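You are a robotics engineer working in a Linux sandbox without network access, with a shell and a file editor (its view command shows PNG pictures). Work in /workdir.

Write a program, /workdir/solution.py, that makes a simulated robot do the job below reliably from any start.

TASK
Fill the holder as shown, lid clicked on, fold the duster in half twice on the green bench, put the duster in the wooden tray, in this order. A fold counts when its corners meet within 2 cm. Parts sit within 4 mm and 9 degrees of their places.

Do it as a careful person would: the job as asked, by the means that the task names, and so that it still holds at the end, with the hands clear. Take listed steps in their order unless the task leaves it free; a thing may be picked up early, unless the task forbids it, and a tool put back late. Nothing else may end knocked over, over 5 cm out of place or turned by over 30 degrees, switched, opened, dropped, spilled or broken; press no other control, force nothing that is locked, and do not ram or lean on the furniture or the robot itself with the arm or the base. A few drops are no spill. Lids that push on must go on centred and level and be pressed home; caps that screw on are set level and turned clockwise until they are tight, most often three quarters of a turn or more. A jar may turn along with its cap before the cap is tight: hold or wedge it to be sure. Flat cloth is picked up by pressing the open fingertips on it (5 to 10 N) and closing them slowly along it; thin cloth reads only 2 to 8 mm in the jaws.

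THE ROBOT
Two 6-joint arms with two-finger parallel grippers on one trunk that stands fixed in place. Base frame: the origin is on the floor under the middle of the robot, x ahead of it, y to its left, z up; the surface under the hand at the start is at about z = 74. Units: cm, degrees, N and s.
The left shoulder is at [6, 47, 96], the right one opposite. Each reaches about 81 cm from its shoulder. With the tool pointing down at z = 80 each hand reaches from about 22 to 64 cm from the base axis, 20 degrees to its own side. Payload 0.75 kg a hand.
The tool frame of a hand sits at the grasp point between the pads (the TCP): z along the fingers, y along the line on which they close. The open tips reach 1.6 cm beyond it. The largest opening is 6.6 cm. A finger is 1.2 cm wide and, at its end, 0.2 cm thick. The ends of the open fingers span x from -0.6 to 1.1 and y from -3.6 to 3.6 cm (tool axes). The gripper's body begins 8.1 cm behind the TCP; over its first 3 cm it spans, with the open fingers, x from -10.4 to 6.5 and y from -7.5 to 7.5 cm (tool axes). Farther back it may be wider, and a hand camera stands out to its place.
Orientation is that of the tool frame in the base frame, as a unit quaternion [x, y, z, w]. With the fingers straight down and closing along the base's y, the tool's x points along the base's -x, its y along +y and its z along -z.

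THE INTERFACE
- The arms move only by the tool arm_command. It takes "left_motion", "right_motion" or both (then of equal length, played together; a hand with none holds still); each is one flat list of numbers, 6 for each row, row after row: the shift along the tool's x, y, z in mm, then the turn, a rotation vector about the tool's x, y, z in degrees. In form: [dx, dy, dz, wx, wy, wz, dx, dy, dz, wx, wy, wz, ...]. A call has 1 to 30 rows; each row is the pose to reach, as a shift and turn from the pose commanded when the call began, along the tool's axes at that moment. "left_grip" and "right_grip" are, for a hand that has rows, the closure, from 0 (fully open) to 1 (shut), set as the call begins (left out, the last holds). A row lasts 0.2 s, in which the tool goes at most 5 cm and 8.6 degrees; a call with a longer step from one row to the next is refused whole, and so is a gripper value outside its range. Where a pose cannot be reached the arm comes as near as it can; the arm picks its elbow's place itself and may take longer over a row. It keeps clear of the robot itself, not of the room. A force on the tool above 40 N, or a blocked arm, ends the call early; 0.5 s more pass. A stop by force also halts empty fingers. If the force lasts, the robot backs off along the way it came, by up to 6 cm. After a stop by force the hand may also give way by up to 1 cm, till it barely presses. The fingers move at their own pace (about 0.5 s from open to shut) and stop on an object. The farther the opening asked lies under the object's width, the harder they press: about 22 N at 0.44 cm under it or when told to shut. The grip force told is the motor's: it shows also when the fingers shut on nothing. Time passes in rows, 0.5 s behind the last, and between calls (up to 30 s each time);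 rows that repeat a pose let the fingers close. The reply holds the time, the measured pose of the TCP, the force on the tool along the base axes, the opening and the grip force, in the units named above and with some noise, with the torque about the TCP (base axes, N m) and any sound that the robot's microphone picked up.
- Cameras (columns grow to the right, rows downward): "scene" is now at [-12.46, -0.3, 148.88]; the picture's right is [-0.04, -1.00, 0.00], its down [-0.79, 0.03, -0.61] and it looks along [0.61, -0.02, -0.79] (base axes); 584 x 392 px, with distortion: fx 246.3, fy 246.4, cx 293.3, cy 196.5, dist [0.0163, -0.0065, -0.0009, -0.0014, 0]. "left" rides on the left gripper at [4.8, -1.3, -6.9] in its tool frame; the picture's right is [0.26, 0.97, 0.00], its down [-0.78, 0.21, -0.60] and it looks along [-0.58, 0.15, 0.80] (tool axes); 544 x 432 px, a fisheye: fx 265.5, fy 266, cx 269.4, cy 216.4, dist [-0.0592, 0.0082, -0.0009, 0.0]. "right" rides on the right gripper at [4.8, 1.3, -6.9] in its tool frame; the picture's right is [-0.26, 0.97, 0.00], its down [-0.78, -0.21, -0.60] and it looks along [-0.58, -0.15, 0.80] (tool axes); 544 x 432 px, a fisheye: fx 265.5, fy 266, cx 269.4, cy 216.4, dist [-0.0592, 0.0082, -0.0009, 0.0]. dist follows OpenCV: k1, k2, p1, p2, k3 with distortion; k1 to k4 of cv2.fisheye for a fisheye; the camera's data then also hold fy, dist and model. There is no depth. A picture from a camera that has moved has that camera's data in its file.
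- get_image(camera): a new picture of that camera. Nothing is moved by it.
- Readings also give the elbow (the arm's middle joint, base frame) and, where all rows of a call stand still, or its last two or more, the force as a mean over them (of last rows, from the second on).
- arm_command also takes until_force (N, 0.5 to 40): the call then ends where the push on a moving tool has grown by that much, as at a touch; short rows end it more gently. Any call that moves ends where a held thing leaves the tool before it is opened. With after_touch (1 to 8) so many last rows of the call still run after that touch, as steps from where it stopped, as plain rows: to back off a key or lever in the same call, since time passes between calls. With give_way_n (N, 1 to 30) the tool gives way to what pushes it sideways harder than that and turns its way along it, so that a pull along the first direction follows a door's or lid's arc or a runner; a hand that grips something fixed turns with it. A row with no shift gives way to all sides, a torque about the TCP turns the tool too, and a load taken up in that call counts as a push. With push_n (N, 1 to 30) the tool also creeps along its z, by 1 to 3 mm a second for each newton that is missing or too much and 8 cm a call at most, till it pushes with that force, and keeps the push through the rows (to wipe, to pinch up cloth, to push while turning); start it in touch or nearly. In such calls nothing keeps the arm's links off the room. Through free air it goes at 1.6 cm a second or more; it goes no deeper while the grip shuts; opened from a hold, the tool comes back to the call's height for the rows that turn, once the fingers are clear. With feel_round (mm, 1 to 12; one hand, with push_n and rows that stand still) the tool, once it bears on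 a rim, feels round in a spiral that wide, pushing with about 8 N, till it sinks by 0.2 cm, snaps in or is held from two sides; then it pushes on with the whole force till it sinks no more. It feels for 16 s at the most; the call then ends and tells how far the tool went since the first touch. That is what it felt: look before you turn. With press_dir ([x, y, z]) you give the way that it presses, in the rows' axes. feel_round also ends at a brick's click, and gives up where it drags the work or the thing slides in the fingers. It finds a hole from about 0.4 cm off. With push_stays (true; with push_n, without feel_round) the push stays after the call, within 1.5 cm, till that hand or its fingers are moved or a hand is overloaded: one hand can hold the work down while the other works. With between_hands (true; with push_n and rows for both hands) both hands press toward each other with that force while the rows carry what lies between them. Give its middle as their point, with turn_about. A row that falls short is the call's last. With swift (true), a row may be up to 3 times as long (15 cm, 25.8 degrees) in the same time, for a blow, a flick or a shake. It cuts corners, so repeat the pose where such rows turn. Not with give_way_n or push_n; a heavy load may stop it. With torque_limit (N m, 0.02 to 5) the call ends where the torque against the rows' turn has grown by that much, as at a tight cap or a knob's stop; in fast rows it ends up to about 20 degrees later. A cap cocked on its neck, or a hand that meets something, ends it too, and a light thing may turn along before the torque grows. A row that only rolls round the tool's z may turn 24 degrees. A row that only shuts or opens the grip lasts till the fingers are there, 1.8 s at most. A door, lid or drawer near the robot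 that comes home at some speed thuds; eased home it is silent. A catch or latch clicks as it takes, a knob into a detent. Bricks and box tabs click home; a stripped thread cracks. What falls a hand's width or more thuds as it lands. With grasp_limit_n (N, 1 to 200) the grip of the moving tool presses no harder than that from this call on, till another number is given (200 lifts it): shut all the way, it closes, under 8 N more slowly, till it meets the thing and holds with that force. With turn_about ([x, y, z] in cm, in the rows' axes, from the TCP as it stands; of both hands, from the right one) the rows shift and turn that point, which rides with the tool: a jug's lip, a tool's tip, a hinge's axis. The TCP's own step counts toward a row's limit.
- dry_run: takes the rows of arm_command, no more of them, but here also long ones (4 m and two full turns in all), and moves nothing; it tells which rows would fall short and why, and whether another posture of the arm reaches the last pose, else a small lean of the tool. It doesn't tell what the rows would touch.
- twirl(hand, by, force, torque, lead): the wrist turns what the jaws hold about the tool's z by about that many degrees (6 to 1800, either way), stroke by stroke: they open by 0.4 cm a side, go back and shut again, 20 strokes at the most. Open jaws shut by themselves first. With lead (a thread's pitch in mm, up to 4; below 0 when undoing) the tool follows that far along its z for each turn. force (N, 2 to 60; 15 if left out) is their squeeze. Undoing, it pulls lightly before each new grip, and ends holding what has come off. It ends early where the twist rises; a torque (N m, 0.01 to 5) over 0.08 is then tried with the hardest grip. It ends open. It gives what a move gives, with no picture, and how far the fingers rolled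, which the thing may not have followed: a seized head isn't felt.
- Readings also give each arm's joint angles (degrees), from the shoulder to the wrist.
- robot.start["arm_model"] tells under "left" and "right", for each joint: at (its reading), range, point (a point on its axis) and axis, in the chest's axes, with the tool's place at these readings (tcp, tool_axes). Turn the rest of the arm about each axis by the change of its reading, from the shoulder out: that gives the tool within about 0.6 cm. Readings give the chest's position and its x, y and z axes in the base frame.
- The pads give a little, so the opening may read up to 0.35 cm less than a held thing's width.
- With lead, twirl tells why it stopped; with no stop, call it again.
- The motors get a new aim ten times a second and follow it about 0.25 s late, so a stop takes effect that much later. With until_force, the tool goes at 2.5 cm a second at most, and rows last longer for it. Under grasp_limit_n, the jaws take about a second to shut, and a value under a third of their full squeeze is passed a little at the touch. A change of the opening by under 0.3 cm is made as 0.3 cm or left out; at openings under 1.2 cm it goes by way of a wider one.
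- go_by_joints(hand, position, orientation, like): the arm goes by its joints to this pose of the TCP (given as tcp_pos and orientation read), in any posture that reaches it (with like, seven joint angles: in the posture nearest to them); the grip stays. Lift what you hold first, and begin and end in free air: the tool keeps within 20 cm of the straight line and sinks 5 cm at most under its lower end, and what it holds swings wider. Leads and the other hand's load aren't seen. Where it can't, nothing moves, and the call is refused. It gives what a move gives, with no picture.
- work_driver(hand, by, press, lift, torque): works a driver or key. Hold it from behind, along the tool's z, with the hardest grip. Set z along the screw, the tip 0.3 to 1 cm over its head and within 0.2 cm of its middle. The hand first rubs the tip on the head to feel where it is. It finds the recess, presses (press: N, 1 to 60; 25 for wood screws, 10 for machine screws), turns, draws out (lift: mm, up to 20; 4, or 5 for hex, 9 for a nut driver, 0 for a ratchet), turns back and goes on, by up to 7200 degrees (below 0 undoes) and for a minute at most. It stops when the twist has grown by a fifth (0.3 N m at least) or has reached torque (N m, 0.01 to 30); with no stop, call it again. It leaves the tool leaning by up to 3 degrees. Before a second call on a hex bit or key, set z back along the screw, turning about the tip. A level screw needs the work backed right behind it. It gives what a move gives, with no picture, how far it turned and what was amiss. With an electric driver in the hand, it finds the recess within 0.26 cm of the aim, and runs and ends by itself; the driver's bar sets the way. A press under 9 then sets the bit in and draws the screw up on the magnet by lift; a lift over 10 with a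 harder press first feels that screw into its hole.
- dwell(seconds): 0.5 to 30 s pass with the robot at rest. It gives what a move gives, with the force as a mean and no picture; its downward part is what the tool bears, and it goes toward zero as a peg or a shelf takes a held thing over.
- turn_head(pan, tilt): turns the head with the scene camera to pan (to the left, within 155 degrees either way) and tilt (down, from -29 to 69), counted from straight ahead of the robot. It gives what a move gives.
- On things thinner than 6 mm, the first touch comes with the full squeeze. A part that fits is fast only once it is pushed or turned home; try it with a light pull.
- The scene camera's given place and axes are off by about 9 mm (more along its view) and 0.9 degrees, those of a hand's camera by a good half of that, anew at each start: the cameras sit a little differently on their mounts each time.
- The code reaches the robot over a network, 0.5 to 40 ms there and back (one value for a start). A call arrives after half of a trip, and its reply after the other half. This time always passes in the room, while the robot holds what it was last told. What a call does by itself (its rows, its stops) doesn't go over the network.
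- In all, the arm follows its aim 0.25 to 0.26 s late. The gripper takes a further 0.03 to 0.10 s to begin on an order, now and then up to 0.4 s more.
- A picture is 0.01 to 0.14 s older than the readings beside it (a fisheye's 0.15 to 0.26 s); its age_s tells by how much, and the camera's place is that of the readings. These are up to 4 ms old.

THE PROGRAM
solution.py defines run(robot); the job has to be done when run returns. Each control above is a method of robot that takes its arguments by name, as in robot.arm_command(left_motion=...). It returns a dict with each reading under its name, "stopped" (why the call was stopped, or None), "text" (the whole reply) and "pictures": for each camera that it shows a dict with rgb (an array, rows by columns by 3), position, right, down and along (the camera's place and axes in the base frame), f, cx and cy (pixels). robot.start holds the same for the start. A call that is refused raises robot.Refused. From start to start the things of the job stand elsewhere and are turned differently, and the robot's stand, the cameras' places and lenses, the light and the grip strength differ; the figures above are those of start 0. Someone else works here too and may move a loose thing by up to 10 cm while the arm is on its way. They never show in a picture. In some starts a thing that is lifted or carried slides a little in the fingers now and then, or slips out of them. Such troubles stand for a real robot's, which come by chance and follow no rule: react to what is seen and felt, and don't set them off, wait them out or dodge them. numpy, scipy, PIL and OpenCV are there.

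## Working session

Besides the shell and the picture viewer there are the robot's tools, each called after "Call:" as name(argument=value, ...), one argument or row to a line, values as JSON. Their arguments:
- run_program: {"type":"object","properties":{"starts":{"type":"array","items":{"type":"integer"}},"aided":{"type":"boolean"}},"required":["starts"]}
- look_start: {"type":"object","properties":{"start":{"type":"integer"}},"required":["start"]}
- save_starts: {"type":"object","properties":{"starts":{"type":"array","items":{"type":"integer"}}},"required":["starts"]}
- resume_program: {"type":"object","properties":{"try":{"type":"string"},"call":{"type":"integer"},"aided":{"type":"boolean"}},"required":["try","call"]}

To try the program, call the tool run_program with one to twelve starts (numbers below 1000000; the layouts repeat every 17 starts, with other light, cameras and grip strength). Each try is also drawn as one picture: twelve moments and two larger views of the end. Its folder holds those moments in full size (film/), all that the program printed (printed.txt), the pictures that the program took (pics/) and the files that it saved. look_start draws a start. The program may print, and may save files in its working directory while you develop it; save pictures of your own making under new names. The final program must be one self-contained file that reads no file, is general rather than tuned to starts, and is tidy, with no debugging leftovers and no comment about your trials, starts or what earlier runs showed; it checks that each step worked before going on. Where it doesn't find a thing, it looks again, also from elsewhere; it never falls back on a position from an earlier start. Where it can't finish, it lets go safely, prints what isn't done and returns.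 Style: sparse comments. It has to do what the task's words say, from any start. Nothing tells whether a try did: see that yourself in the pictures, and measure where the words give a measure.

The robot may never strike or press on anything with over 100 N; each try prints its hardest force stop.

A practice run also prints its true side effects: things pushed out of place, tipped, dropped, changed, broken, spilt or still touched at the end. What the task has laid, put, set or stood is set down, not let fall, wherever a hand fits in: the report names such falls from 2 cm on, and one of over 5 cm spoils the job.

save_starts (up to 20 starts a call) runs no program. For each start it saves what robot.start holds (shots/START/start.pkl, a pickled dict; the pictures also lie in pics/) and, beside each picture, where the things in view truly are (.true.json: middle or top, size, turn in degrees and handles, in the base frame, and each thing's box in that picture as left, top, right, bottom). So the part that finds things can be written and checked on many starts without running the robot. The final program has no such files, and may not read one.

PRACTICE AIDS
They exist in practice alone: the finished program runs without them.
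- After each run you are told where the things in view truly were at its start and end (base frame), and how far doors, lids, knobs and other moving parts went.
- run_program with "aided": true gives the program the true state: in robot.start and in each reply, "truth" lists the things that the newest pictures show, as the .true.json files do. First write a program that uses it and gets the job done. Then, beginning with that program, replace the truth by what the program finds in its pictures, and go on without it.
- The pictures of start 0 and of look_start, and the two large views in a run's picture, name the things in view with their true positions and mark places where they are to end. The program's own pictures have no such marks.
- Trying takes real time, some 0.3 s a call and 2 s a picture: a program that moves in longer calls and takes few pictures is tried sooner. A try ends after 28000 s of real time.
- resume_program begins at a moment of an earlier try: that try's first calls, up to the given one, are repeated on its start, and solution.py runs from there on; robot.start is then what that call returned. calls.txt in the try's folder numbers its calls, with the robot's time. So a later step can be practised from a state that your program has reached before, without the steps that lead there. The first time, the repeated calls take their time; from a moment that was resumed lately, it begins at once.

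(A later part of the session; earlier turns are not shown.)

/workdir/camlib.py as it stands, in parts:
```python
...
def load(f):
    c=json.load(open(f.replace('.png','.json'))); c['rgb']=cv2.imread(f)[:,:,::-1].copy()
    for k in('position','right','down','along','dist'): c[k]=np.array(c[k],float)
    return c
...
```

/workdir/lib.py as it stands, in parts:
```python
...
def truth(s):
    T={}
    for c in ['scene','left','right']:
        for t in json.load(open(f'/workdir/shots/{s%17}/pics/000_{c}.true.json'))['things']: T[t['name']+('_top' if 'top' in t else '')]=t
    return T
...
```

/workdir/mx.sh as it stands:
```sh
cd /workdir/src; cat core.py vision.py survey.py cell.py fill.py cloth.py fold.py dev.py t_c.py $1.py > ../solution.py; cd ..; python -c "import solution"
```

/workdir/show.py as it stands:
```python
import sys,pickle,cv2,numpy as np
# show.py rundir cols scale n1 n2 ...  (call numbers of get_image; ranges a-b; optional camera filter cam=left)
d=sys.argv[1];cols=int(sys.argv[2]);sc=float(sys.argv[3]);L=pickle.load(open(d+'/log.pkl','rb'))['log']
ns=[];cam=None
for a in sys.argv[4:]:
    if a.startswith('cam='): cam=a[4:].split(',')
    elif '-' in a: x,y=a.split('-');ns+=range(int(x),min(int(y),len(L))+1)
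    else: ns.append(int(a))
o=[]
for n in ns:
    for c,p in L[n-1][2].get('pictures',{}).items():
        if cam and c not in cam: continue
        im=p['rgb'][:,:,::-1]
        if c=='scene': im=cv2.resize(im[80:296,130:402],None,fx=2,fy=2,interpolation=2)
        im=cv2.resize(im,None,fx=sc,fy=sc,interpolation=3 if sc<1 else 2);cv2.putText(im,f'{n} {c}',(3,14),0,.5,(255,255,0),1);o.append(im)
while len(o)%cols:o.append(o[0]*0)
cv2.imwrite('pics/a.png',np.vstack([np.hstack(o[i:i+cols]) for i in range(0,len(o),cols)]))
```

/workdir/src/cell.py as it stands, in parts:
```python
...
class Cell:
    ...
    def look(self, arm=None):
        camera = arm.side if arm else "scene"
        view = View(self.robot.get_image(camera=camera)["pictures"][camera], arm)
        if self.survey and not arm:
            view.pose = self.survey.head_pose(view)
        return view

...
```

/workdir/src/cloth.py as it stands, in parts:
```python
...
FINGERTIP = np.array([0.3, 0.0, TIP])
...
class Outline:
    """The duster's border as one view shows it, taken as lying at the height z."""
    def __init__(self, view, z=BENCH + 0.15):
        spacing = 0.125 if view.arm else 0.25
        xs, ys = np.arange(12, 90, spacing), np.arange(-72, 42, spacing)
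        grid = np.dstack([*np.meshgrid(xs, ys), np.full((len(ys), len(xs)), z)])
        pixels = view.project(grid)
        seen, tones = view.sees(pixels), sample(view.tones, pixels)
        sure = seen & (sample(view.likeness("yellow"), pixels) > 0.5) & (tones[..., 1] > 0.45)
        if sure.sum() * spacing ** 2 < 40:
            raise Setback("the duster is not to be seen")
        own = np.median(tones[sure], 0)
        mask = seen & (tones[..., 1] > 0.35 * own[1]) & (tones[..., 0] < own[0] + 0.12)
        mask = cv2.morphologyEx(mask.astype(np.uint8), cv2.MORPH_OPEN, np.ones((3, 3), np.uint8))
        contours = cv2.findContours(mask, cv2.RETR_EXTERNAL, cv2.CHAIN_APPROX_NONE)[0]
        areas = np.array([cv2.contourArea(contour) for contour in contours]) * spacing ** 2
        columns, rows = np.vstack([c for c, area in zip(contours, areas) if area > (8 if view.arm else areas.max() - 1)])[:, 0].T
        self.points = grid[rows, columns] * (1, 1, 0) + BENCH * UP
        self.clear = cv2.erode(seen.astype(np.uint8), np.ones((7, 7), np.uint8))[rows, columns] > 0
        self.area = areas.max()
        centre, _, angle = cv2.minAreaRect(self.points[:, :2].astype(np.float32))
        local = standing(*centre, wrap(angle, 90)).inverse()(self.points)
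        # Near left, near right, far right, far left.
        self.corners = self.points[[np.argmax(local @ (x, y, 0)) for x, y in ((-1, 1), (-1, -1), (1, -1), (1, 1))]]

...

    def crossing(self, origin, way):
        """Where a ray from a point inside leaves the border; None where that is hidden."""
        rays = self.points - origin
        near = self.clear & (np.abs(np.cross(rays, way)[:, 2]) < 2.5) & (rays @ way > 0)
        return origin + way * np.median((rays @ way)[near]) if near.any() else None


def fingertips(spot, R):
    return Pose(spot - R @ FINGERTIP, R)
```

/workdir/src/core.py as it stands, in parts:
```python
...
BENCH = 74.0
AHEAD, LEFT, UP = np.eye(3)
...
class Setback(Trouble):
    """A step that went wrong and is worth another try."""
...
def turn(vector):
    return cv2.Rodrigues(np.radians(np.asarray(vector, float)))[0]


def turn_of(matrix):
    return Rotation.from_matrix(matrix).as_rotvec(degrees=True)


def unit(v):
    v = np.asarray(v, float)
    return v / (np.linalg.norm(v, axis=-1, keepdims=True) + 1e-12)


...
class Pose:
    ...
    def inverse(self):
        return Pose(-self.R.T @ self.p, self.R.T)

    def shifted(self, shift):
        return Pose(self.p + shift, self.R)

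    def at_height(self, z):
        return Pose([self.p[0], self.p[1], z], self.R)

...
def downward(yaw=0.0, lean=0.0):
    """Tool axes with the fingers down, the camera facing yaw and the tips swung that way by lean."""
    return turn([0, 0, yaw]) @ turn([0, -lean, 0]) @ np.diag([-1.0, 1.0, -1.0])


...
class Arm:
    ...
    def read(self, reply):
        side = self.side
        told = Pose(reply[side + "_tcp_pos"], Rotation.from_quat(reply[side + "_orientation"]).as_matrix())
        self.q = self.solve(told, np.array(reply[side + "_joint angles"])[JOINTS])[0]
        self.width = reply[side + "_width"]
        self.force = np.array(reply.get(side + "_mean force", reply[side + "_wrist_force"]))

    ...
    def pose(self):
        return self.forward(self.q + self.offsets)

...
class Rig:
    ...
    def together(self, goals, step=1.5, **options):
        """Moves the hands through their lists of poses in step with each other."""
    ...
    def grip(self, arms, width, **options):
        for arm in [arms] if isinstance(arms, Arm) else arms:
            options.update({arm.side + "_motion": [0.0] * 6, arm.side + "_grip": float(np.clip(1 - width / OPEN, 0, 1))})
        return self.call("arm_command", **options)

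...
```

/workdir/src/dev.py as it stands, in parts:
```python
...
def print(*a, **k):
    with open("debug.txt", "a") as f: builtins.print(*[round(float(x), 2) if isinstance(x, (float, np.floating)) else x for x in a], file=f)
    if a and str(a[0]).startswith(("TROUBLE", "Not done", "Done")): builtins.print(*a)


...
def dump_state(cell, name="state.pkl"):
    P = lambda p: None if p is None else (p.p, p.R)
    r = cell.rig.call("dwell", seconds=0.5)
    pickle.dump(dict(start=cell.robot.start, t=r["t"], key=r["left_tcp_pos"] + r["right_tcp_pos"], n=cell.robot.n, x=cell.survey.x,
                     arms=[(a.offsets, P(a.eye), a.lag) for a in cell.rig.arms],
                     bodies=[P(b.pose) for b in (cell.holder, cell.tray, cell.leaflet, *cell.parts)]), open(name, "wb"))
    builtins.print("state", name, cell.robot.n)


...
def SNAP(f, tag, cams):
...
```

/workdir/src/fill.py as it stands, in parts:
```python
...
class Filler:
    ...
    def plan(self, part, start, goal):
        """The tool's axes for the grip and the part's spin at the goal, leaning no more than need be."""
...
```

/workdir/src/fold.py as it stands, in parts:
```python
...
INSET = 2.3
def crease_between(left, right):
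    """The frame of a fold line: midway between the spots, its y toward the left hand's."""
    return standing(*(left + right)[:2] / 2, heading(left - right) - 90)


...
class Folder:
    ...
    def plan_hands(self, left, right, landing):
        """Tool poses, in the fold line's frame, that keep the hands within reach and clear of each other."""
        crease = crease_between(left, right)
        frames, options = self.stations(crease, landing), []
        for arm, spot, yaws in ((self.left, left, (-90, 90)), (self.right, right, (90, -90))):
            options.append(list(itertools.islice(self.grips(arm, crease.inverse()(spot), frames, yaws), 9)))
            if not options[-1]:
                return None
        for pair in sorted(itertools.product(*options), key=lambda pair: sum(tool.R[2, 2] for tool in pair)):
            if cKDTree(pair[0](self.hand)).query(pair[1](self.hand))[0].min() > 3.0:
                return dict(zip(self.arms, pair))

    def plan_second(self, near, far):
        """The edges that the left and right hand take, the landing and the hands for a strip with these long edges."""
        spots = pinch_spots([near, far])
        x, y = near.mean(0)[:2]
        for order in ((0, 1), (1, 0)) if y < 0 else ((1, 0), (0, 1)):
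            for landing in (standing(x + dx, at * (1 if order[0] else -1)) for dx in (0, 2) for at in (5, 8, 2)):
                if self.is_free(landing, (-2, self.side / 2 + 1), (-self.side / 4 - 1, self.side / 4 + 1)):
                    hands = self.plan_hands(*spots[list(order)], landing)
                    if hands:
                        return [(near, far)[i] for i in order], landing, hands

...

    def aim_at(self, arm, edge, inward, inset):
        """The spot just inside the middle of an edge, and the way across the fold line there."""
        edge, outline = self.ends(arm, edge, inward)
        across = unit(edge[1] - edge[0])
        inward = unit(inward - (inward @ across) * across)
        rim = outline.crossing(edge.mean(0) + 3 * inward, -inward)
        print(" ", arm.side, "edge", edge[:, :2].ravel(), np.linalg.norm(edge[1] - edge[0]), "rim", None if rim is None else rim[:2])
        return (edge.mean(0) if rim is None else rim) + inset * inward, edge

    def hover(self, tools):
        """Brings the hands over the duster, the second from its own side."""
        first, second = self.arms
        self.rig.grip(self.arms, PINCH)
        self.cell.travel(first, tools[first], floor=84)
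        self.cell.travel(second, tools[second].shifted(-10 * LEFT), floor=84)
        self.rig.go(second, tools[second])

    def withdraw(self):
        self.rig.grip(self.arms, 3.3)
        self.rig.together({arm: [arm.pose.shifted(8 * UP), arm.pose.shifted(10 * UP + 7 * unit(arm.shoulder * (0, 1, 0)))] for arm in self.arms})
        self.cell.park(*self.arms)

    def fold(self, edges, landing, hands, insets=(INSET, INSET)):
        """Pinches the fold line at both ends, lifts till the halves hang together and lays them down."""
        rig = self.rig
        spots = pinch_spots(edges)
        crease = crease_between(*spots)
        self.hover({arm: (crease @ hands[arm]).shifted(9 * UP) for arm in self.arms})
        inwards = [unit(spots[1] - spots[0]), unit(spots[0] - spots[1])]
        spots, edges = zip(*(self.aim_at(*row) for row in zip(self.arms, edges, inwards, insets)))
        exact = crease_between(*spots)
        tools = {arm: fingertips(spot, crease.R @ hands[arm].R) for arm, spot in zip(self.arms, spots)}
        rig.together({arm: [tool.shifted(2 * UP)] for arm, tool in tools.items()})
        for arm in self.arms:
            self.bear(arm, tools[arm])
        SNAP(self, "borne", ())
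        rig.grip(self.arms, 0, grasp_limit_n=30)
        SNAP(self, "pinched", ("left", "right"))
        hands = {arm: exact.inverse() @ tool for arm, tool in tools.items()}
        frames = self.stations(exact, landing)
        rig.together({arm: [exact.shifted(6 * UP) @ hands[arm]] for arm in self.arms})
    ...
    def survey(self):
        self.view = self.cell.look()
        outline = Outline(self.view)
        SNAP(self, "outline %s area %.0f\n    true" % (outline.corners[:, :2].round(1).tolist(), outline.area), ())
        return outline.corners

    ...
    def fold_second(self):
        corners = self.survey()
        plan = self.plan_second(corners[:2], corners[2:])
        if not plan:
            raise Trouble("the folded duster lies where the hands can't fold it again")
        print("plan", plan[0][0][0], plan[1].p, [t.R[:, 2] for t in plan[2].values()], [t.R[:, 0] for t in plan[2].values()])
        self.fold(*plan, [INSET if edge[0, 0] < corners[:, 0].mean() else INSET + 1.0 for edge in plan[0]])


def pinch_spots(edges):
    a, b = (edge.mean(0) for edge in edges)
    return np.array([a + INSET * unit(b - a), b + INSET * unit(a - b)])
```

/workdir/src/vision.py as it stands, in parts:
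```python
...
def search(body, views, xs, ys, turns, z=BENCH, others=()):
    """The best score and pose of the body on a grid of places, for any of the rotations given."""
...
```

```bash
cd /workdir && d=$(ls -d runs/* | tail -1); cat $d/debug.txt | cut -c1-200; python show.py $d 4 0.65 1-100 cam=scene
```

```text
1 outline [[29.8, 14.0], [29.0, -19.8], [63.0, -21.2], [64.0, 12.5]] area 1183
    true [[29.7,14.9],[29.4,-19.5],[63.5,-20.3],[63.8,14.0]] top 74.2 w 2.2 6.59 pairs 34.1 all 48.8
landings [array([28., -4.]), array([28.,  4.]), array([28.,  6.]), array([26.5, -4. ])]
plan [0. 0. 0.] [28. -4. 74.] [array([ 0.,  0., -1.]), array([ 0.,  0., -1.])] [array([-0.,  1.,  0.]), array([-0., -1.,  0.])]
  left edge [29.88 14.25 63.75 13.  ] 33.9 rim [46.79 13.14]
  right edge [ 29.25 -20.    63.25 -21.38] 34.03 rim [ 46.22 -21.39]
   bear [-0.03  0.07  0.14] tilt -0.03 F [-0.73  0.95  7.29] trim [0. 0.]
   bear [-0.12 -0.11  0.18] tilt 0.28 F [0.21 0.16 5.82] trim [0. 0.]
   bear [ 0.   -0.1   0.16] tilt 0.04 F [-0.25 -0.45  6.77] trim [-0.12 -0.21]
15 borne [[29.6,14.9],[29.4,-19.5],[63.5,-20.3],[63.8,14.0]] top 74.2 w 4.5 4.5 pairs 34.2 all 48.9
18 pinched [[31.7,14.9],[31.6,-19.5],[61.3,-20.2],[61.4,14.1]] top 75.6 w 0.21 0.23 pairs 29.7 all 45.9
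  halves left [-12.88  12.52] 0.21
  halves right [-12.89  12.89] 0.23
22 up6 [[33.5,15.1],[33.2,-19.3],[59.0,-20.1],[59.0,14.3]] top 81.2 w 0.21 0.23 pairs 25.8 all 43.5
24 hanging [[23.4,14.8,76.8],[23.5,-19.5,76.5],[23.8,-20.1,76.6],[23.5,14.1,77.1]] top 93.5 w 0.21 0.23 pairs 0.8 all 34.9
26 laid [[27.8,15.0,74.2],[28.0,-19.4,74.2],[28.5,-20.1],[28.5,14.2]] top 76.5 w 0.21 0.23 pairs 1.1 all 35.1
32 outline [[27.8, 13.8], [28.0, -20.5], [45.5, -20.8], [45.0, 13.2]] area 602
    true [[27.8,15.0,74.2],[28.0,-19.5,74.2],[28.5,-20.1],[28.4,14.2]] top 75.5 w 3.31 3.33 pairs 1.0 all 35.1
plan [27.75 13.75 74.  ] [27.88 -5.   74.  ] [array([ 0.  , -0.42, -0.91]), array([ 0.,  0., -1.])] [array([-0.  ,  0.91, -0.42]), array([-0.,  1.,  0.])]
TROUBLE the duster's corners are not to be seen
```

```bash
cd /workdir && python show.py runs/028_start14 2 1 32-40; cp runs/028_start14/f1.pkl states/s14_f1.pkl; tail -8 runs/028_start14/calls.txt | cut -c1-80
```

```text
279 480.7 s arm_command
280 481.7 s dwell
281 481.8 s get_image
282 483.4 s arm_command
283 489.8 s arm_command
284 494.6 s arm_command
285 496.5 s arm_command
286 496.5 s get_image
```

View /workdir/pics/a.png

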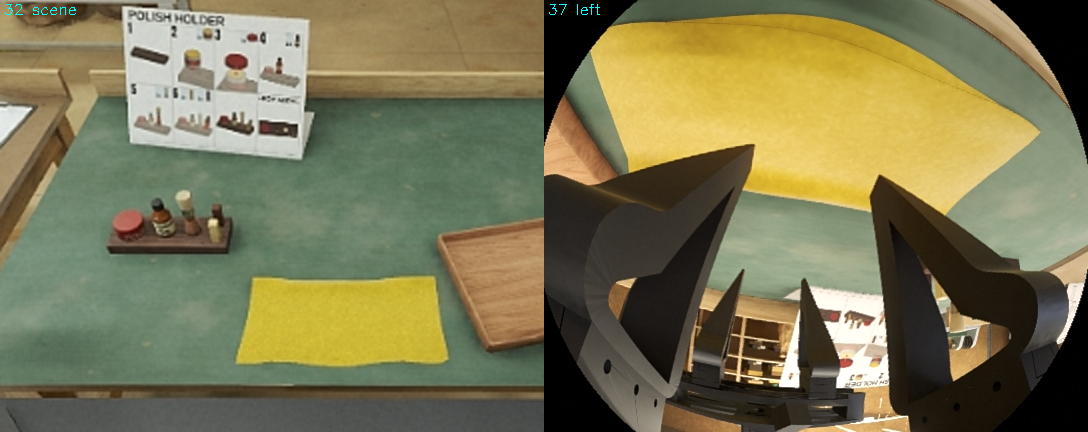

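```bash
cd /workdir && python - <<'E'
s=open('src/fold.py').read()
s=s.replace('''        return (edge.mean(0) if rim is None else rim) + inset * inward, edge''','''        bow = 0.8 if rim is None else (rim - edge.mean(0)) @ inward
        return edge.mean(0) + max(bow + INSET, inset) * inward, edge''')
s=s.replace("insets=(INSET, INSET)","insets=(0, 0)")
s=s.replace("[INSET if edge[0, 0] < corners[:, 0].mean() else INSET + 1.0 for edge in plan[0]]","[3.1 if edge[0, 0] < corners[:, 0].mean() else 0 for edge in plan[0]]")
s=s.replace("a + INSET * unit(b - a), b + INSET * unit(a - b)","a + 3.0 * unit(b - a), b + 3.0 * unit(a - b)")
s=s.replace("self.hover({arm: (crease @ hands[arm]).shifted(9 * UP) for arm in self.arms})","self.hover({arm: crease @ hands[arm] @ Pose(-11 * UP) for arm in self.arms})")
s=s.replace("{arm: [tool.shifted(2 * UP)] for arm, tool in tools.items()}","{arm: [tool @ Pose(-2.5 * UP)] for arm, tool in tools.items()}")
open('src/fold.py','w').write(s)
E
cat > src/e8.py <<'E'


def exp(lab, L, R, rig):
    f = Folder(lab.cell); f.side = 34.3
    f.fold_second()
    f.survey()
    dump_state(lab.cell, 'f2.pkl')
E
sh mx.sh e8
```

```text
(no output)
```

Call:
resume_program(
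  try="runs/028_start14",
  call=280,
  aided=true,
)

```text
start 14: the program crashed; ended at 482 s after 0 calls; force stops 0; side effects: none; picture: runs/029_start14/film.png
truly, at the start (base frame, cm): polish tin middle [42.9, 17.9, 76.1], turned -173.0 degrees; lemon oil bottle middle [39.8, 43.7, 78.7], turned 147.0 degrees; round wax brush middle [44.9, 34.7, 79.6], turned -68.0 degrees; pale filler stick middle [45.1, 24.0, 77.1], turned -115.0 degrees; dark filler stick middle [28.2, 32.2, 77.1], turned -125.0 degrees; red lid middle [37.4, 34.0, 74.6], turned -174.0 degrees; duster middle [47.0, -3.1, 74.0], its own corners [[29.7, 14.9, 74.1], [29.4, -19.5, 74.1], [63.5, -20.3, 74.1], [63.8, 14.0, 74.1]], 100% lying open; green bench top [65.0, -3.0, 74.0], turned -90.0 degrees; wooden tray top [44.2, -36.3, 74.5], turned -78.0 degrees
truly, at the end (base frame, cm): polish tin middle [55.1, 38.6, 77.1], turned -123.0 degrees; lemon oil bottle middle [55.1, 31.8, 79.7], turned -164.0 degrees; round wax brush middle [55.0, 26.5, 80.6], turned -23.0 degrees; pale filler stick middle [53.0, 21.6, 78.1], turned -91.0 degrees; dark filler stick middle [57.2, 21.6, 78.1], turned -91.0 degrees; red lid middle [55.1, 38.6, 78.8], turned -138.0 degrees; duster middle [36.1, -2.9, 74.2], its own corners [[27.8, 15.0, 74.2], [28.0, -19.5, 74.2], [28.5, -20.1, 74.1], [28.4, 14.2, 74.1]], 53% lying open; green bench top [65.0, -3.0, 74.0], turned -90.0 degrees; wooden tray top [44.2, -36.3, 74.5], turned -78.0 degrees; wooden tray middle [44.2, -36.3, 75.5], turned -78.0 degrees
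Traceback (most recent call last):
  File "solution.py", line 1831, in run
    lab = Lab(robot)
  File "solution.py", line 1765, in __init__
    self.spy = Spy(robot); self.cell = load_state(self.spy); self.rig = self.cell.rig; self.L, self.R = self.rig.arms
                                       ~~~~~~~~~~^^^^^^^^^^
  File "solution.py", line 1742, in load_state
    cell = Cell(spy)
  File "solution.py", line 944, in __init__
    self.rig = Rig(robot)
               ~~~^^^^^^^
  File "solution.py", line 205, in __init__
    self.left, self.right = Arm(robot.start, "left"), Arm(robot.start, "right")
                            ~~~^^^^^^^^^^^^^^^^^^^^^
  File "solution.py", line 118, in __init__
    self.mount = self.forward(self.q).inverse() @ camera_pose(start["pictures"][side])
                                                              ~~~~~~~~~~~~~~~~~^^^^^^
KeyError: 'left'
```

```bash
cd /workdir && d=$(ls -d runs/* | tail -1); cat $d/debug.txt | cut -c1-200; python show.py $d 4 0.65 1-100
```

```text
cat: runs/029_start14/debug.txt: No such file or directory
Traceback (most recent call last):
  File "/workdir/show.py", line 3, in <module>
    d=sys.argv[1];cols=int(sys.argv[2]);sc=float(sys.argv[3]);L=pickle.load(open(d+'/log.pkl','rb'))['log']
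                                                                            ~~~~^^^^^^^^^^^^^^^^^^^
FileNotFoundError: [Errno 2] No such file or directory: 'runs/029_start14/log.pkl'
```

```bash
cd /workdir && ls states && sed -i 's/pickle.dump(dict(start=cell.robot.start, t=/pickle.dump(dict(start=cell.robot.state["start"] if cell.robot.state else cell.robot.start, t=/' src/dev.py && python - <<'E'
import pickle
S=pickle.load(open('states/s14_f1.pkl','rb')); S['start']=pickle.load(open('runs/028_start14/log.pkl','rb'))['state']['start']; pickle.dump(S,open('states/s14_f1.pkl','wb'))
E
sh mx.sh e8
```

```text
14.pkl
22.pkl
3.pkl
s14_f1.pkl
```

Call:
resume_program(
  try="runs/028_start14",
  call=280,
  aided=true,
)

```text
start 14: the program ran to its end; ended at 544 s after 32 calls; force stops 0; side effects: none; picture: runs/030_start14/film.png
truly, at the start (base frame, cm): polish tin middle [42.9, 17.9, 76.1], turned -173.0 degrees; lemon oil bottle middle [39.8, 43.7, 78.7], turned 147.0 degrees; round wax brush middle [44.9, 34.7, 79.6], turned -68.0 degrees; pale filler stick middle [45.1, 24.0, 77.1], turned -115.0 degrees; dark filler stick middle [28.2, 32.2, 77.1], turned -125.0 degrees; red lid middle [37.4, 34.0, 74.6], turned -174.0 degrees; duster middle [47.0, -3.1, 74.0], its own corners [[29.7, 14.9, 74.1], [29.4, -19.5, 74.1], [63.5, -20.3, 74.1], [63.8, 14.0, 74.1]], 100% lying open; green bench top [65.0, -3.0, 74.0], turned -90.0 degrees; wooden tray top [44.2, -36.3, 74.5], turned -78.0 degrees
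truly, at the end (base frame, cm): polish tin middle [55.1, 38.6, 77.1], turned -123.0 degrees; lemon oil bottle middle [55.1, 31.8, 79.7], turned -164.0 degrees; round wax brush middle [55.0, 26.5, 80.6], turned -23.0 degrees; pale filler stick middle [53.0, 21.6, 78.1], turned -91.0 degrees; dark filler stick middle [57.2, 21.6, 78.1], turned -91.0 degrees; red lid middle [55.1, 38.6, 78.8], turned -138.0 degrees; duster middle [34.8, -6.8, 74.7], its own corners [[30.5, 6.9, 74.1], [28.9, 5.3, 74.1], [21.7, -11.8, 73.7], [32.3, -10.8, 74.1]], 35% lying open; green bench top [65.0, -3.0, 74.0], turned -90.0 degrees; wooden tray top [44.2, -36.3, 74.5], turned -78.0 degrees; wooden tray middle [44.2, -36.3, 75.5], turned -78.0 degrees
state f2.pkl 32
```

```bash
cd /workdir && d=$(ls -d runs/* | tail -1); cat $d/debug.txt | cut -c1-200; python show.py $d 4 0.65 1-100
```

```text
1 outline [[27.8, 13.8], [28.5, -20.8], [45.8, -20.5], [45.0, 13.2]] area 602
    true [[27.8,15.0,74.2],[28.0,-19.5,74.2],[28.5,-20.1],[28.4,14.2]] top 75.5 w 3.31 3.33 pairs 1.0 all 35.1
plan [27.75 13.75 74.  ] [28.12 -5.   74.  ] [array([ 0.  , -0.53, -0.85]), array([ 0.,  0., -1.])] [array([-0.  ,  0.85, -0.53]), array([-0.,  1.,  0.])]
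  left edge [ 27.88  14.    28.38 -20.5 ] 34.5 rim [27.23 -3.26]
  right edge [ 45.25 -21.88  45.12  14.25] 36.13 rim [44.63 -3.81]
   bear [ 0.19 -0.03  0.46] tilt -0.09 F [-1.49  0.86  9.82] trim [0. 0.]
   bear [0.02 0.17 0.26] tilt 0.19 F [ 0.65  0.67 11.66] trim [0. 0.]
   bear [-0.07  0.08  0.29] tilt 0.19 F [-0.21  0.28  8.39] trim [-0.1   0.12]
15 borne [[28.0,14.9,74.2],[28.1,-19.5,74.2],[28.6,-20.1],[28.6,14.1]] top 75.6 w 4.48 4.54 pairs 1.0 all 35.0
18 pinched [[27.8,12.8],[27.3,-16.6],[28.7,-19.0],[29.1,13.3]] top 77.0 w 0.17 0.47 pairs 2.8 all 32.3
the duster's corners are not to be seen
  halves right [-16.19  15.18] 0.17
22 up6 [[27.4,11.1],[27.5,-15.8],[29.5,-18.4],[29.5,12.2]] top 81.1 w 0.17 0.17 pairs 3.3 all 30.6
24 hanging [[24.1,4.2,75.9],[22.3,3.0,76.0],[21.8,-14.4,73.5],[30.8,-10.5]] top 93.5 w 0.17 0.17 pairs 9.8 all 18.9
26 laid [[30.6,6.9],[28.9,5.2],[21.8,-11.8,73.7],[32.4,-10.8]] top 76.9 w 0.17 0.17 pairs 10.7 all 20.7
31 outline [[30.8, 6.0], [22.0, -13.5], [44.0, -13.0], [46.2, 3.0]] area 406
    true [[30.5,6.9],[28.9,5.3],[21.7,-11.8,73.7],[32.3,-10.8]] top 77.1 w 3.27 3.29 pairs 10.7 all 20.7
```

View /workdir/pics/a.png

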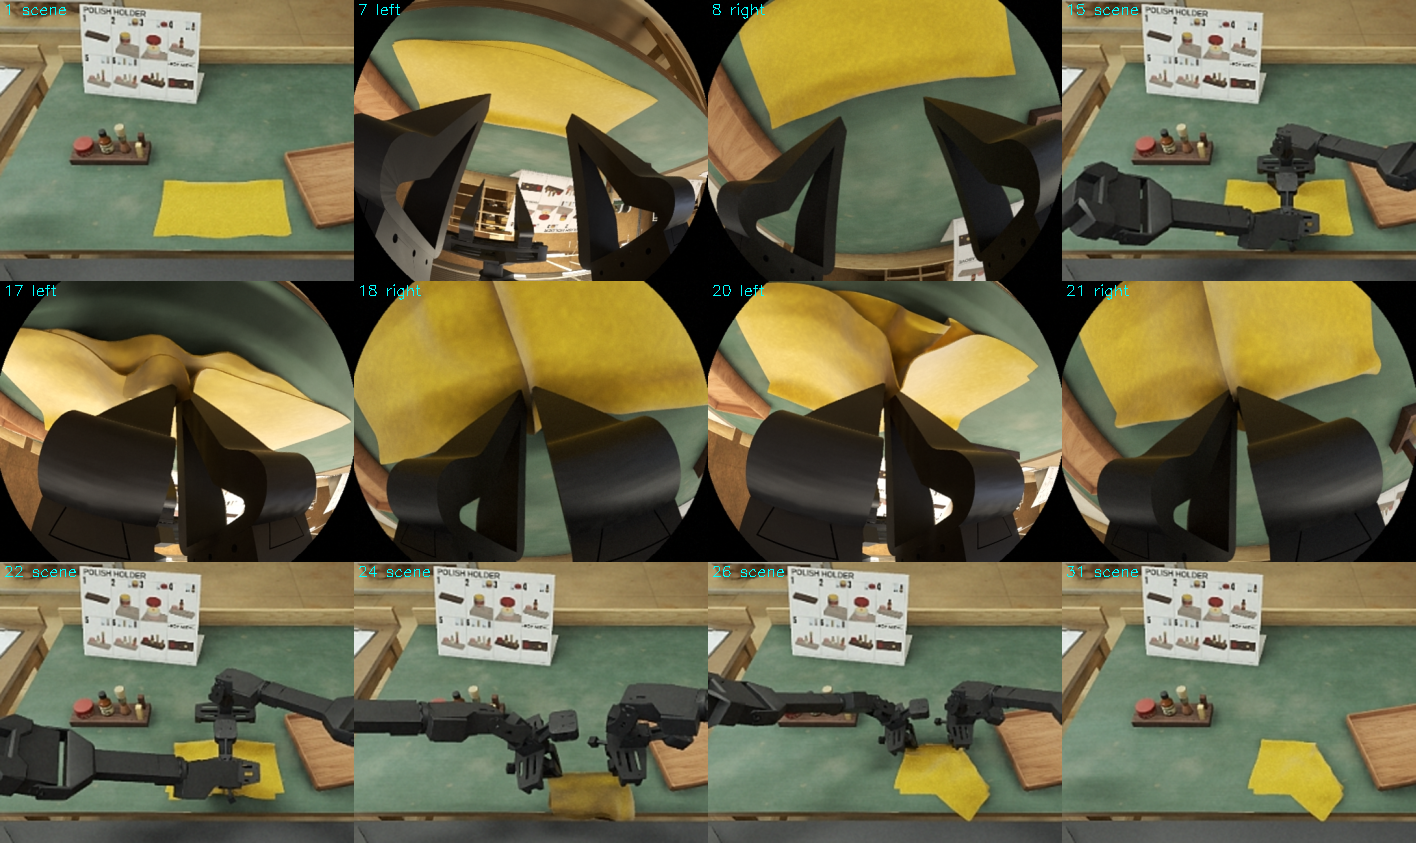

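```bash
cd /workdir && python - <<'E'
s=open('src/cloth.py').read()
s=s.replace('''    def crossing(self, origin, way):''','''    def crossing(self, origin, way, width=1.5):''').replace("[:, 2]) < 2.5) & (rays @ way > 0)","[:, 2]) < width) & (rays @ way > 0)")
open('src/cloth.py','w').write(s)
s=open('src/fold.py').read()
i=s.index("    def aim_at"); j=s.index("    def hover")
s=s[:i]+'''    def aim_at(self, arm, edge, inward, inset, depth, aside):
        """The spot inset from an edge that lies midway between the borders on both sides, taken at that depth."""
        outline = Outline(self.cell.look(arm))
        across = unit(edge[1] - edge[0])
        across = unit(across - (across @ inward) * inward)
        ends = [outline.crossing(edge.mean(0) + depth * inward, way) for way in (-across, across)]
        if any(end is None for end in ends):
            raise Setback("the duster's sides are not to be seen")
        middle = np.mean(ends, 0) + aside * LEFT
        rim = outline.crossing(middle, -inward, 2.5)
        print(" ", arm.side, "ends", np.ravel(ends)[[0, 1, 3, 4]], np.linalg.norm(ends[1] - ends[0]), "rim", None if rim is None else rim[:2])
        if rim is None:
            raise Setback("the duster's edge is not to be seen")
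        return rim + inset * inward, edge

'''+s[j:]
s=s.replace("insets=(0, 0)","insets=((INSET, 2.5, 0),) * 2")
s=s.replace("(self.aim_at(*row) for row in zip(self.arms, edges, inwards, insets))","(self.aim_at(*row, *how) for *row, how in zip(self.arms, edges, inwards, insets))")
s=s.replace("[3.1 if edge[0, 0] < corners[:, 0].mean() else 0 for edge in plan[0]]","[(1.2, 2.0, -0.35) if edge[0, 0] < corners[:, 0].mean() else (INSET, 6.5, -0.1) for edge in plan[0]]")
s=s.replace("spots = pinch_spots([near, far])","spots = pinch_spots([near, far], 0.5)")
s=s.replace("def pinch_spots(edges):","def pinch_spots(edges, first=3.0):").replace("a + 3.0 * unit(b - a)","a + first * unit(b - a)")
s=s.replace('''        spots = pinch_spots(edges)
        crease = crease_between(*spots)
        self.hover({arm: crease @ hands[arm] @ Pose(-11 * UP) for arm in self.arms})''','''        spots = [hands[arm](FINGERTIP) for arm in self.arms]
        self.hover({arm: hands[arm] @ Pose(-11 * UP) for arm in self.arms})''')
s=s.replace("fingertips(spot, crease.R @ hands[arm].R)","fingertips(spot, hands[arm].R)")
s=s.replace('''return dict(zip(self.arms, pair))''','''return {arm: crease @ tool for arm, tool in zip(self.arms, pair)}''')
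s=s.replace("Tool poses, in the fold line's frame, that","Tool poses for the pinch that")
open('src/fold.py','w').write(s)
E
sh mx.sh e8
```

```text
(no output)
```

Call:
resume_program(
  try="runs/028_start14",
  call=280,
  aided=true,
)

```text
start 14: the program ran to its end; ended at 504 s after 16 calls; force stops 0; side effects: none; picture: runs/031_start14/film.png
truly, at the start (base frame, cm): polish tin middle [42.9, 17.9, 76.1], turned -173.0 degrees; lemon oil bottle middle [39.8, 43.7, 78.7], turned 147.0 degrees; round wax brush middle [44.9, 34.7, 79.6], turned -68.0 degrees; pale filler stick middle [45.1, 24.0, 77.1], turned -115.0 degrees; dark filler stick middle [28.2, 32.2, 77.1], turned -125.0 degrees; red lid middle [37.4, 34.0, 74.6], turned -174.0 degrees; duster middle [47.0, -3.1, 74.0], its own corners [[29.7, 14.9, 74.1], [29.4, -19.5, 74.1], [63.5, -20.3, 74.1], [63.8, 14.0, 74.1]], 100% lying open; green bench top [65.0, -3.0, 74.0], turned -90.0 degrees; wooden tray top [44.2, -36.3, 74.5], turned -78.0 degrees
truly, at the end (base frame, cm): polish tin middle [55.1, 38.6, 77.1], turned -123.0 degrees; lemon oil bottle middle [55.1, 31.8, 79.7], turned -164.0 degrees; round wax brush middle [55.0, 26.5, 80.6], turned -23.0 degrees; pale filler stick middle [53.0, 21.6, 78.1], turned -91.0 degrees; dark filler stick middle [57.2, 21.6, 78.1], turned -91.0 degrees; red lid middle [55.1, 38.6, 78.8], turned -138.0 degrees; duster middle [36.1, -2.9, 74.2], its own corners [[27.8, 15.0, 74.2], [28.0, -19.5, 74.2], [28.5, -20.1, 74.1], [28.4, 14.2, 74.1]], 53% lying open; green bench top [65.0, -3.0, 74.0], turned -90.0 degrees; wooden tray top [44.2, -36.3, 74.5], turned -78.0 degrees; wooden tray middle [44.2, -36.3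, 75.5], turned -78.0 degrees
TROUBLE arm_command was refused: row 1 steps farther than a row can; nothing moved
```

```bash
cd /workdir && d=$(ls -d runs/* | tail -1); cat $d/debug.txt | cut -c1-200; python show.py $d 4 0.65 13-100
```

```text
1 outline [[27.8, 13.8], [28.5, -20.8], [45.8, -20.5], [45.0, 13.2]] area 602
    true [[27.8,15.0,74.2],[28.0,-19.5,74.2],[28.5,-20.1],[28.4,14.2]] top 75.5 w 3.31 3.33 pairs 1.0 all 35.1
plan [27.75 13.75 74.  ] [28.12 -5.   74.  ] [array([ 0.42, -0.  , -0.91]), array([ 0.,  0., -1.])] [array([-0.91,  0.01, -0.42]), array([-1.  ,  0.01,  0.  ])]
  left ends [ 30.25  13.88  30.   -20.5 ] 34.38 rim [22.88 -3.61]
  right ends [ 38.75 -20.74  39.    13.25] 34.0 rim [44.62 -3.89]
   #9 {'left hand out of reach, approached as far as the arm can': "row 5 (row 5: the arm would meet the robot's body; short by 0.6 cm and 0.0 degrees)"} 
   #10 {'left hand out of reach, approached as far as the arm can': "row 1 (row 1: the arm would meet the robot's body; short by 3.0 cm and 1.0 degrees)"} 
   #11 {'left hand out of reach, approached as far as the arm can': "row 1 (row 1: the arm would meet the robot's body; short by 3.0 cm and 1.0 degrees)"} 
   #12 {'left hand out of reach, approached as far as the arm can': "row 1 (row 1: the arm would meet the robot's body; short by 3.1 cm and 1.0 degrees)"} 
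   #13 {'left hand out of reach, approached as far as the arm can': "row 1 (row 1: the arm would meet the robot's body; short by 2.9 cm and 1.0 degrees)"} 
   #14 {'left hand out of reach, approached as far as the arm can': "row 1 (row 1: the arm would meet the robot's body; short by 3.0 cm and 1.0 degrees)"} 
   #15 {'left hand out of reach, approached as far as the arm can': "row 1 (row 1: the arm would meet the robot's body; short by 4.3 cm and 1.0 degrees)"} 
   bear [-0.5   0.36  3.77] tilt 0.8 F [0.  0.2 0.3] trim [0. 0.]
TROUBLE arm_command was refused: row 1 steps farther than a row can; nothing movedTraceback (most recent call last):
  File "/workdir/show.py", line 17, in <module>
    cv2.imwrite('pics/a.png',np.vstack([np.hstack(o[i:i+cols]) for i in range(0,len(o),cols)]))
                             ~~~~~~~~~^^^^^^^^^^^^^^^^^^^^^^^^^^^^^^^^^^^^^^^^^^^^^^^^^^^^^^^^
    return _nx.concatenate(arrs, 0, dtype=dtype, casting=casting)
           ~~~~~~~~~~~~~~~^^^^^^^^^^^^^^^^^^^^^^^^^^^^^^^^^^^^^^^
ValueError: need at least one array to concatenate
```

View /workdir/pics/a.png

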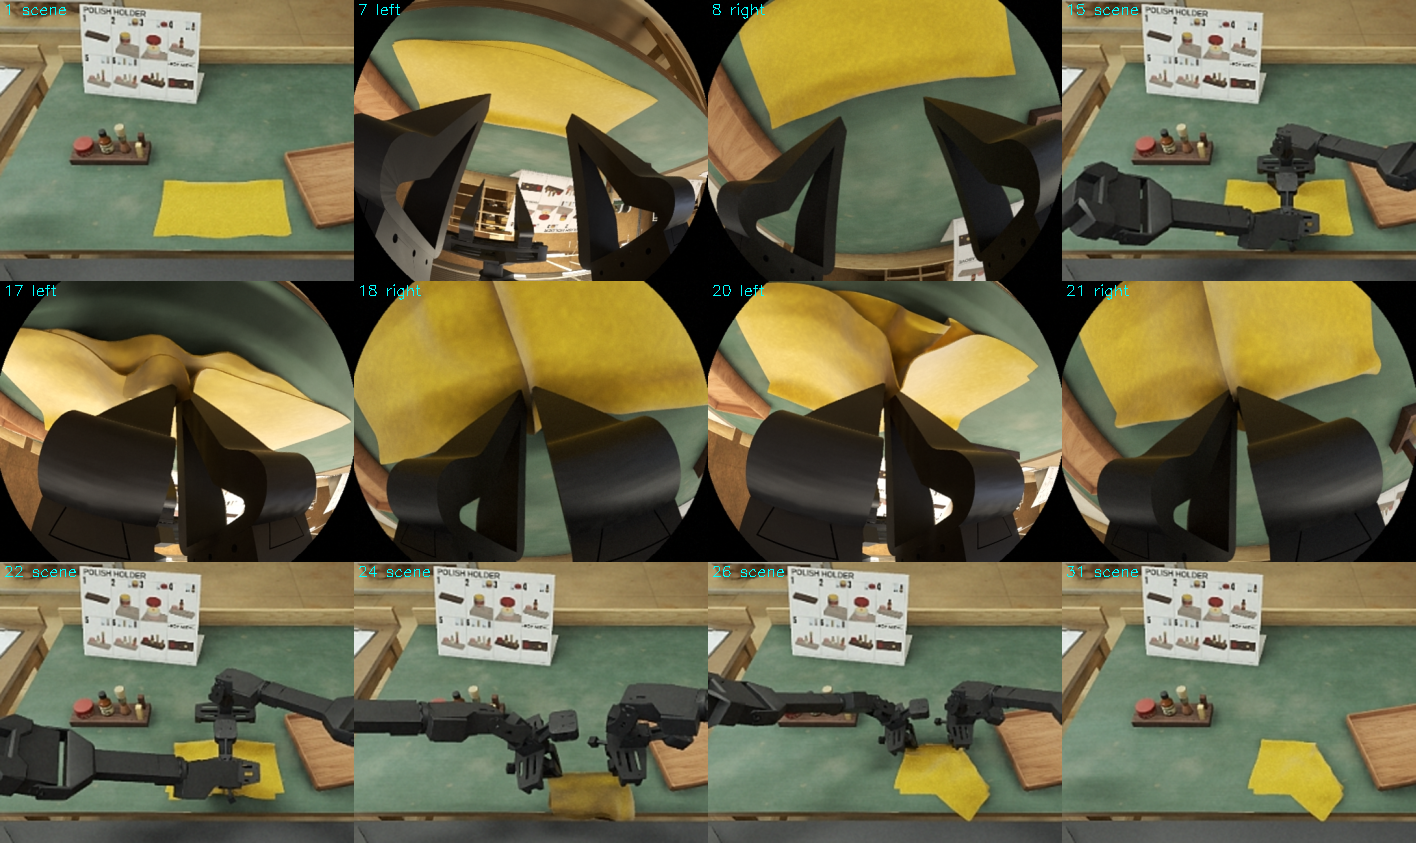

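```bash
cd /workdir && python - <<'E'
s=open('src/cloth.py').read()
i=s.index("        contours = cv2.findContours"); j=s.index("        self.points = grid")
s=s[:i]+'''        count, labels = cv2.connectedComponents(mask)
        typical = sure & (np.abs(tones[..., 1] - own[1]) < 0.3 * own[1])
        votes, sizes = (np.bincount(labels[where], minlength=count) for where in (typical & (mask > 0), mask > 0))
        mask = ((votes > 0.4 * sizes) & (votes > (0.03 if view.arm else 0.99) * votes.max()))[labels].astype(np.uint8)
        columns, rows = np.vstack(cv2.findContours(mask, cv2.RETR_EXTERNAL, cv2.CHAIN_APPROX_NONE)[0])[:, 0].T
'''+s[j:]
s=s.replace("self.area = areas.max()","self.area = mask.sum() * spacing ** 2")
open('src/cloth.py','w').write(s)
s=open('src/e8.py').read()
s=s.replace("    f.fold_second()","""    for yaw, lean in ((0, 0), (0, 10), (0, 18), (0, 25), (0, 32), (0, 38), (180, -10), (180, -25), (-45, 25), (-90, 10)):
        base = L.pose.inverse(); rows = []
        xs = range(34, 19, -1)
        for x in xs:
            s = base @ fingertips(np.array([x, 0, BENCH]), downward(yaw, lean)); rows += [float(v) for v in np.r_[10 * s.p, turn_of(s.R)]]
        t = lab.spy._r.dry_run(left_motion=rows)['text']
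        import re
        m = re.search(r'row (\\d+)', t)
        print(yaw, lean, 'first bad x', m and xs[int(m.group(1)) - 1], t[:170] if lean == 25 else '')
    f.fold_second()""")
open('src/e9.py','w').write(s)
E
sh mx.sh e9
```

```text
(no output)
```

Call:
resume_program(
  try="runs/028_start14",
  call=280,
  aided=true,
)

```text
start 14: the program ran to its end; ended at 548 s after 44 calls; force stops 0; side effects: none; picture: runs/032_start14/film.png
truly, at the start (base frame, cm): polish tin middle [42.9, 17.9, 76.1], turned -173.0 degrees; lemon oil bottle middle [39.8, 43.7, 78.7], turned 147.0 degrees; round wax brush middle [44.9, 34.7, 79.6], turned -68.0 degrees; pale filler stick middle [45.1, 24.0, 77.1], turned -115.0 degrees; dark filler stick middle [28.2, 32.2, 77.1], turned -125.0 degrees; red lid middle [37.4, 34.0, 74.6], turned -174.0 degrees; duster middle [47.0, -3.1, 74.0], its own corners [[29.7, 14.9, 74.1], [29.4, -19.5, 74.1], [63.5, -20.3, 74.1], [63.8, 14.0, 74.1]], 100% lying open; green bench top [65.0, -3.0, 74.0], turned -90.0 degrees; wooden tray top [44.2, -36.3, 74.5], turned -78.0 degrees
truly, at the end (base frame, cm): polish tin middle [55.1, 38.6, 77.1], turned -123.0 degrees; lemon oil bottle middle [55.1, 31.8, 79.7], turned -164.0 degrees; round wax brush middle [55.0, 26.5, 80.6], turned -23.0 degrees; pale filler stick middle [53.0, 21.6, 78.1], turned -91.0 degrees; dark filler stick middle [57.2, 21.6, 78.1], turned -91.0 degrees; red lid middle [55.1, 38.6, 78.8], turned -138.0 degrees; duster middle [36.5, -4.6, 74.5], its own corners [[29.7, 4.2, 74.1], [27.4, 2.7, 74.2], [27.4, 3.3, 74.1], [29.1, 2.7, 74.1]], 27% lying open; green bench top [65.0, -3.0, 74.0], turned -90.0 degrees; wooden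 tray top [44.2, -36.3, 74.5], turned -78.0 degrees; wooden tray middle [44.2, -36.3, 75.5], turned -78.0 degrees
state f2.pkl 34
```

```bash
cd /workdir && d=$(ls -d runs/* | tail -1); cat $d/debug.txt | cut -c1-220; python show.py $d 4 0.65 13-100
```

```text
0 0 first bad x 24 
0 10 first bad x 26 
0 18 first bad x 27 
0 25 first bad x 28 left hand would fall short: row 7, 8, 9, 10, 11, 12, 13, 14, 15 (row 7: the arm would meet the robot's body; short by 0.9 cm and 0.0 degrees; no clear posture reaches the
0 32 first bad x 29 
0 38 first bad x 31 
180 -10 first bad x 32 
180 -25 first bad x 34 
-45 25 first bad x 28 left hand would fall short: row 7, 8, 9, 10, 11, 12, 13, 14, 15 (row 7: the arm would meet the robot's body; short by 0.5 cm and 0.0 degrees; no clear posture reaches the
-90 10 first bad x 26 
1 outline [[27.8, 13.8], [28.0, -20.5], [45.5, -20.8], [45.0, 13.2]] area 615
    true [[27.8,15.0,74.2],[28.0,-19.5,74.2],[28.5,-20.1],[28.4,14.2]] top 75.5 w 3.31 3.33 pairs 1.0 all 35.1
plan [27.75 13.75 74.  ] [27.88 -5.   74.  ] [array([ 0.31, -0.01, -0.95]), array([ 0.,  0., -1.])] [array([-0.95,  0.02, -0.31]), array([-1.  ,  0.02,  0.  ])]
  left ends [ 30.25  14.13  29.51 -20.49] 34.62 rim [27.25 -3.47]
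  right ends [ 38.38 -20.72  39.12  13.25] 33.98 rim [44.64 -3.96]
   bear [0.17 0.14 0.26] tilt 0.26 F [-0.72  3.2   8.31] trim [0. 0.]
   bear [0.13 0.02 0.28] tilt -0.09 F [-0.6  -0.24  7.19] trim [ 0.06 -0.2 ]
   bear [0.03 0.05 0.25] tilt 0.21 F [-0.6  -0.82  8.19] trim [0. 0.]
16 borne [[28.0,14.9,74.2],[28.1,-19.5,74.2],[28.6,-20.1],[28.6,14.1]] top 75.6 w 4.48 4.52 pairs 1.0 all 35.0
19 pinched [[27.5,12.9],[27.9,-17.7,74.2],[28.1,-18.2],[27.8,12.1]] top 77.4 w 0.21 0.46 pairs 0.9 all 31.1
  halves left [-13.7   13.05] 0.21
  halves right [-14.16  14.96] 0.17
23 up6 [[27.1,10.9],[27.0,-15.4,74.2],[27.2,-16.0],[27.3,10.2]] top 81.1 w 0.21 0.17 pairs 0.7 all 26.9
26 hanging [[25.0,3.1,76.0],[21.6,2.3,76.7],[22.2,2.6,76.3],[24.1,3.2,76.3]] top 93.5 w 0.19 0.17 pairs 1.0 all 3.6
28 laid [[29.6,4.2],[27.3,2.5,74.2],[27.3,3.1],[29.0,2.7]] top 76.9 w 0.19 0.17 pairs 1.6 all 2.9
33 outline [[27.2, 2.0], [27.5, -14.0], [44.8, -13.5], [43.8, 3.0]] area 321
    true [[29.7,4.2],[27.4,2.7,74.2],[27.4,3.3],[29.1,2.7]] top 77.1 w 3.29 3.29 pairs 1.6 all 2.7
```

View /workdir/pics/a.png

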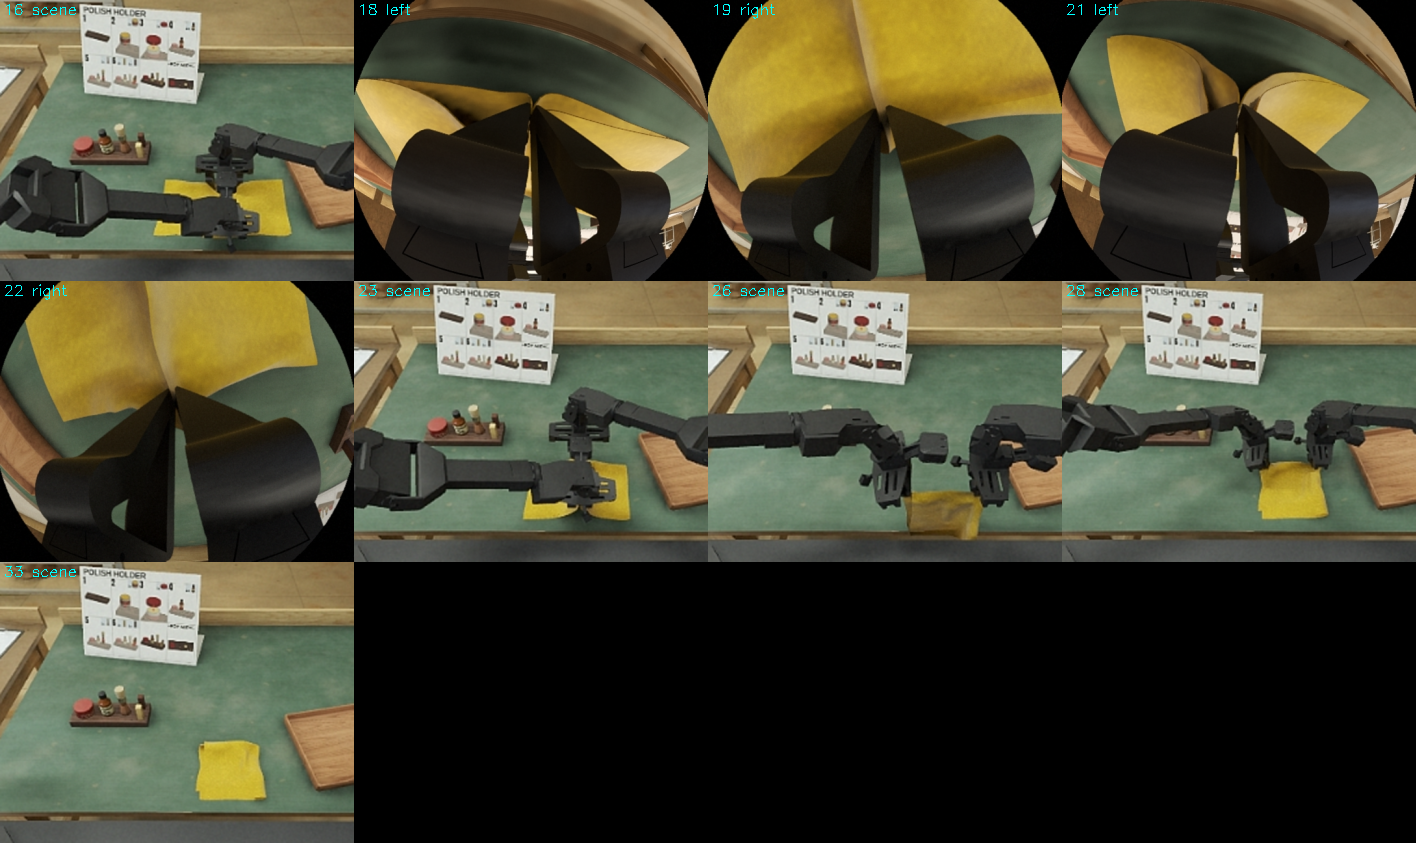

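```bash
cd /workdir && cp runs/032_start14/f2.pkl states/s14_f2.pkl && sed -n '304,310p' runs/032_start14/calls.txt | cut -c1-60; tail -1 runs/032_start14/calls.txt | cut -c1-60; cat > src/e10.py <<'E'


def exp(lab, L, R, rig):
    f = Folder(lab.cell); f.side = 34.3
    tips = [a.pose(FINGERTIP) for a in (L, R)]
    cr = crease_between(*tips).at_height(np.mean(tips, 0)[2]); hands = {a: cr.inverse() @ a.pose for a in (L, R)}
    def to(*pts, snap=True):
        rig.together({a: [Pose([x, -5, BENCH + z], turn([0, -t, 0])) @ hands[a] for x, z, t in pts] for a in (L, R)})
        if snap:
            lab.cell.look(); C = np.array(lab.spy.truth['duster']['own_corners']); D = np.linalg.norm(C[:, None] - C, axis=2)
            print(pts[-1], 'x', C[:, 0], 'y', C[:, 1], 'z', C[:, 2] - 74, 'all %.1f' % D.max(), 'w', L.width, R.width)
    print('away'); to((24.4, 15.1, 0)); to((28, 12, 0)); to((32.5, 8.6, 0)); to((38, 5, 0)); to((43, 5, 0)); to((46, 1, 0)); to((49, 1, 0))
    print('toward, tilt'); to((48, 12, 10), (52, 18, 20)); to((51, 15, 30)); to((44, 10, 50)); to((38, 8, 65)); to((35, 8, 65)); to((33.5, 4, 50)); to((33, 1.5, 35))
    rig.grip((L, R), 2.5); SNAP(f, 'open', ()); f.withdraw(); f.survey()
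E
sh mx.sh e10
```

```text
304 508.2 s arm_command
305 509.7 s arm_command
306 509.7 s get_image
307 515.2 s arm_command
308 515.3 s get_image
309 515.3 s get_image
310 517.2 s arm_command
324 547.6 s dwell
```

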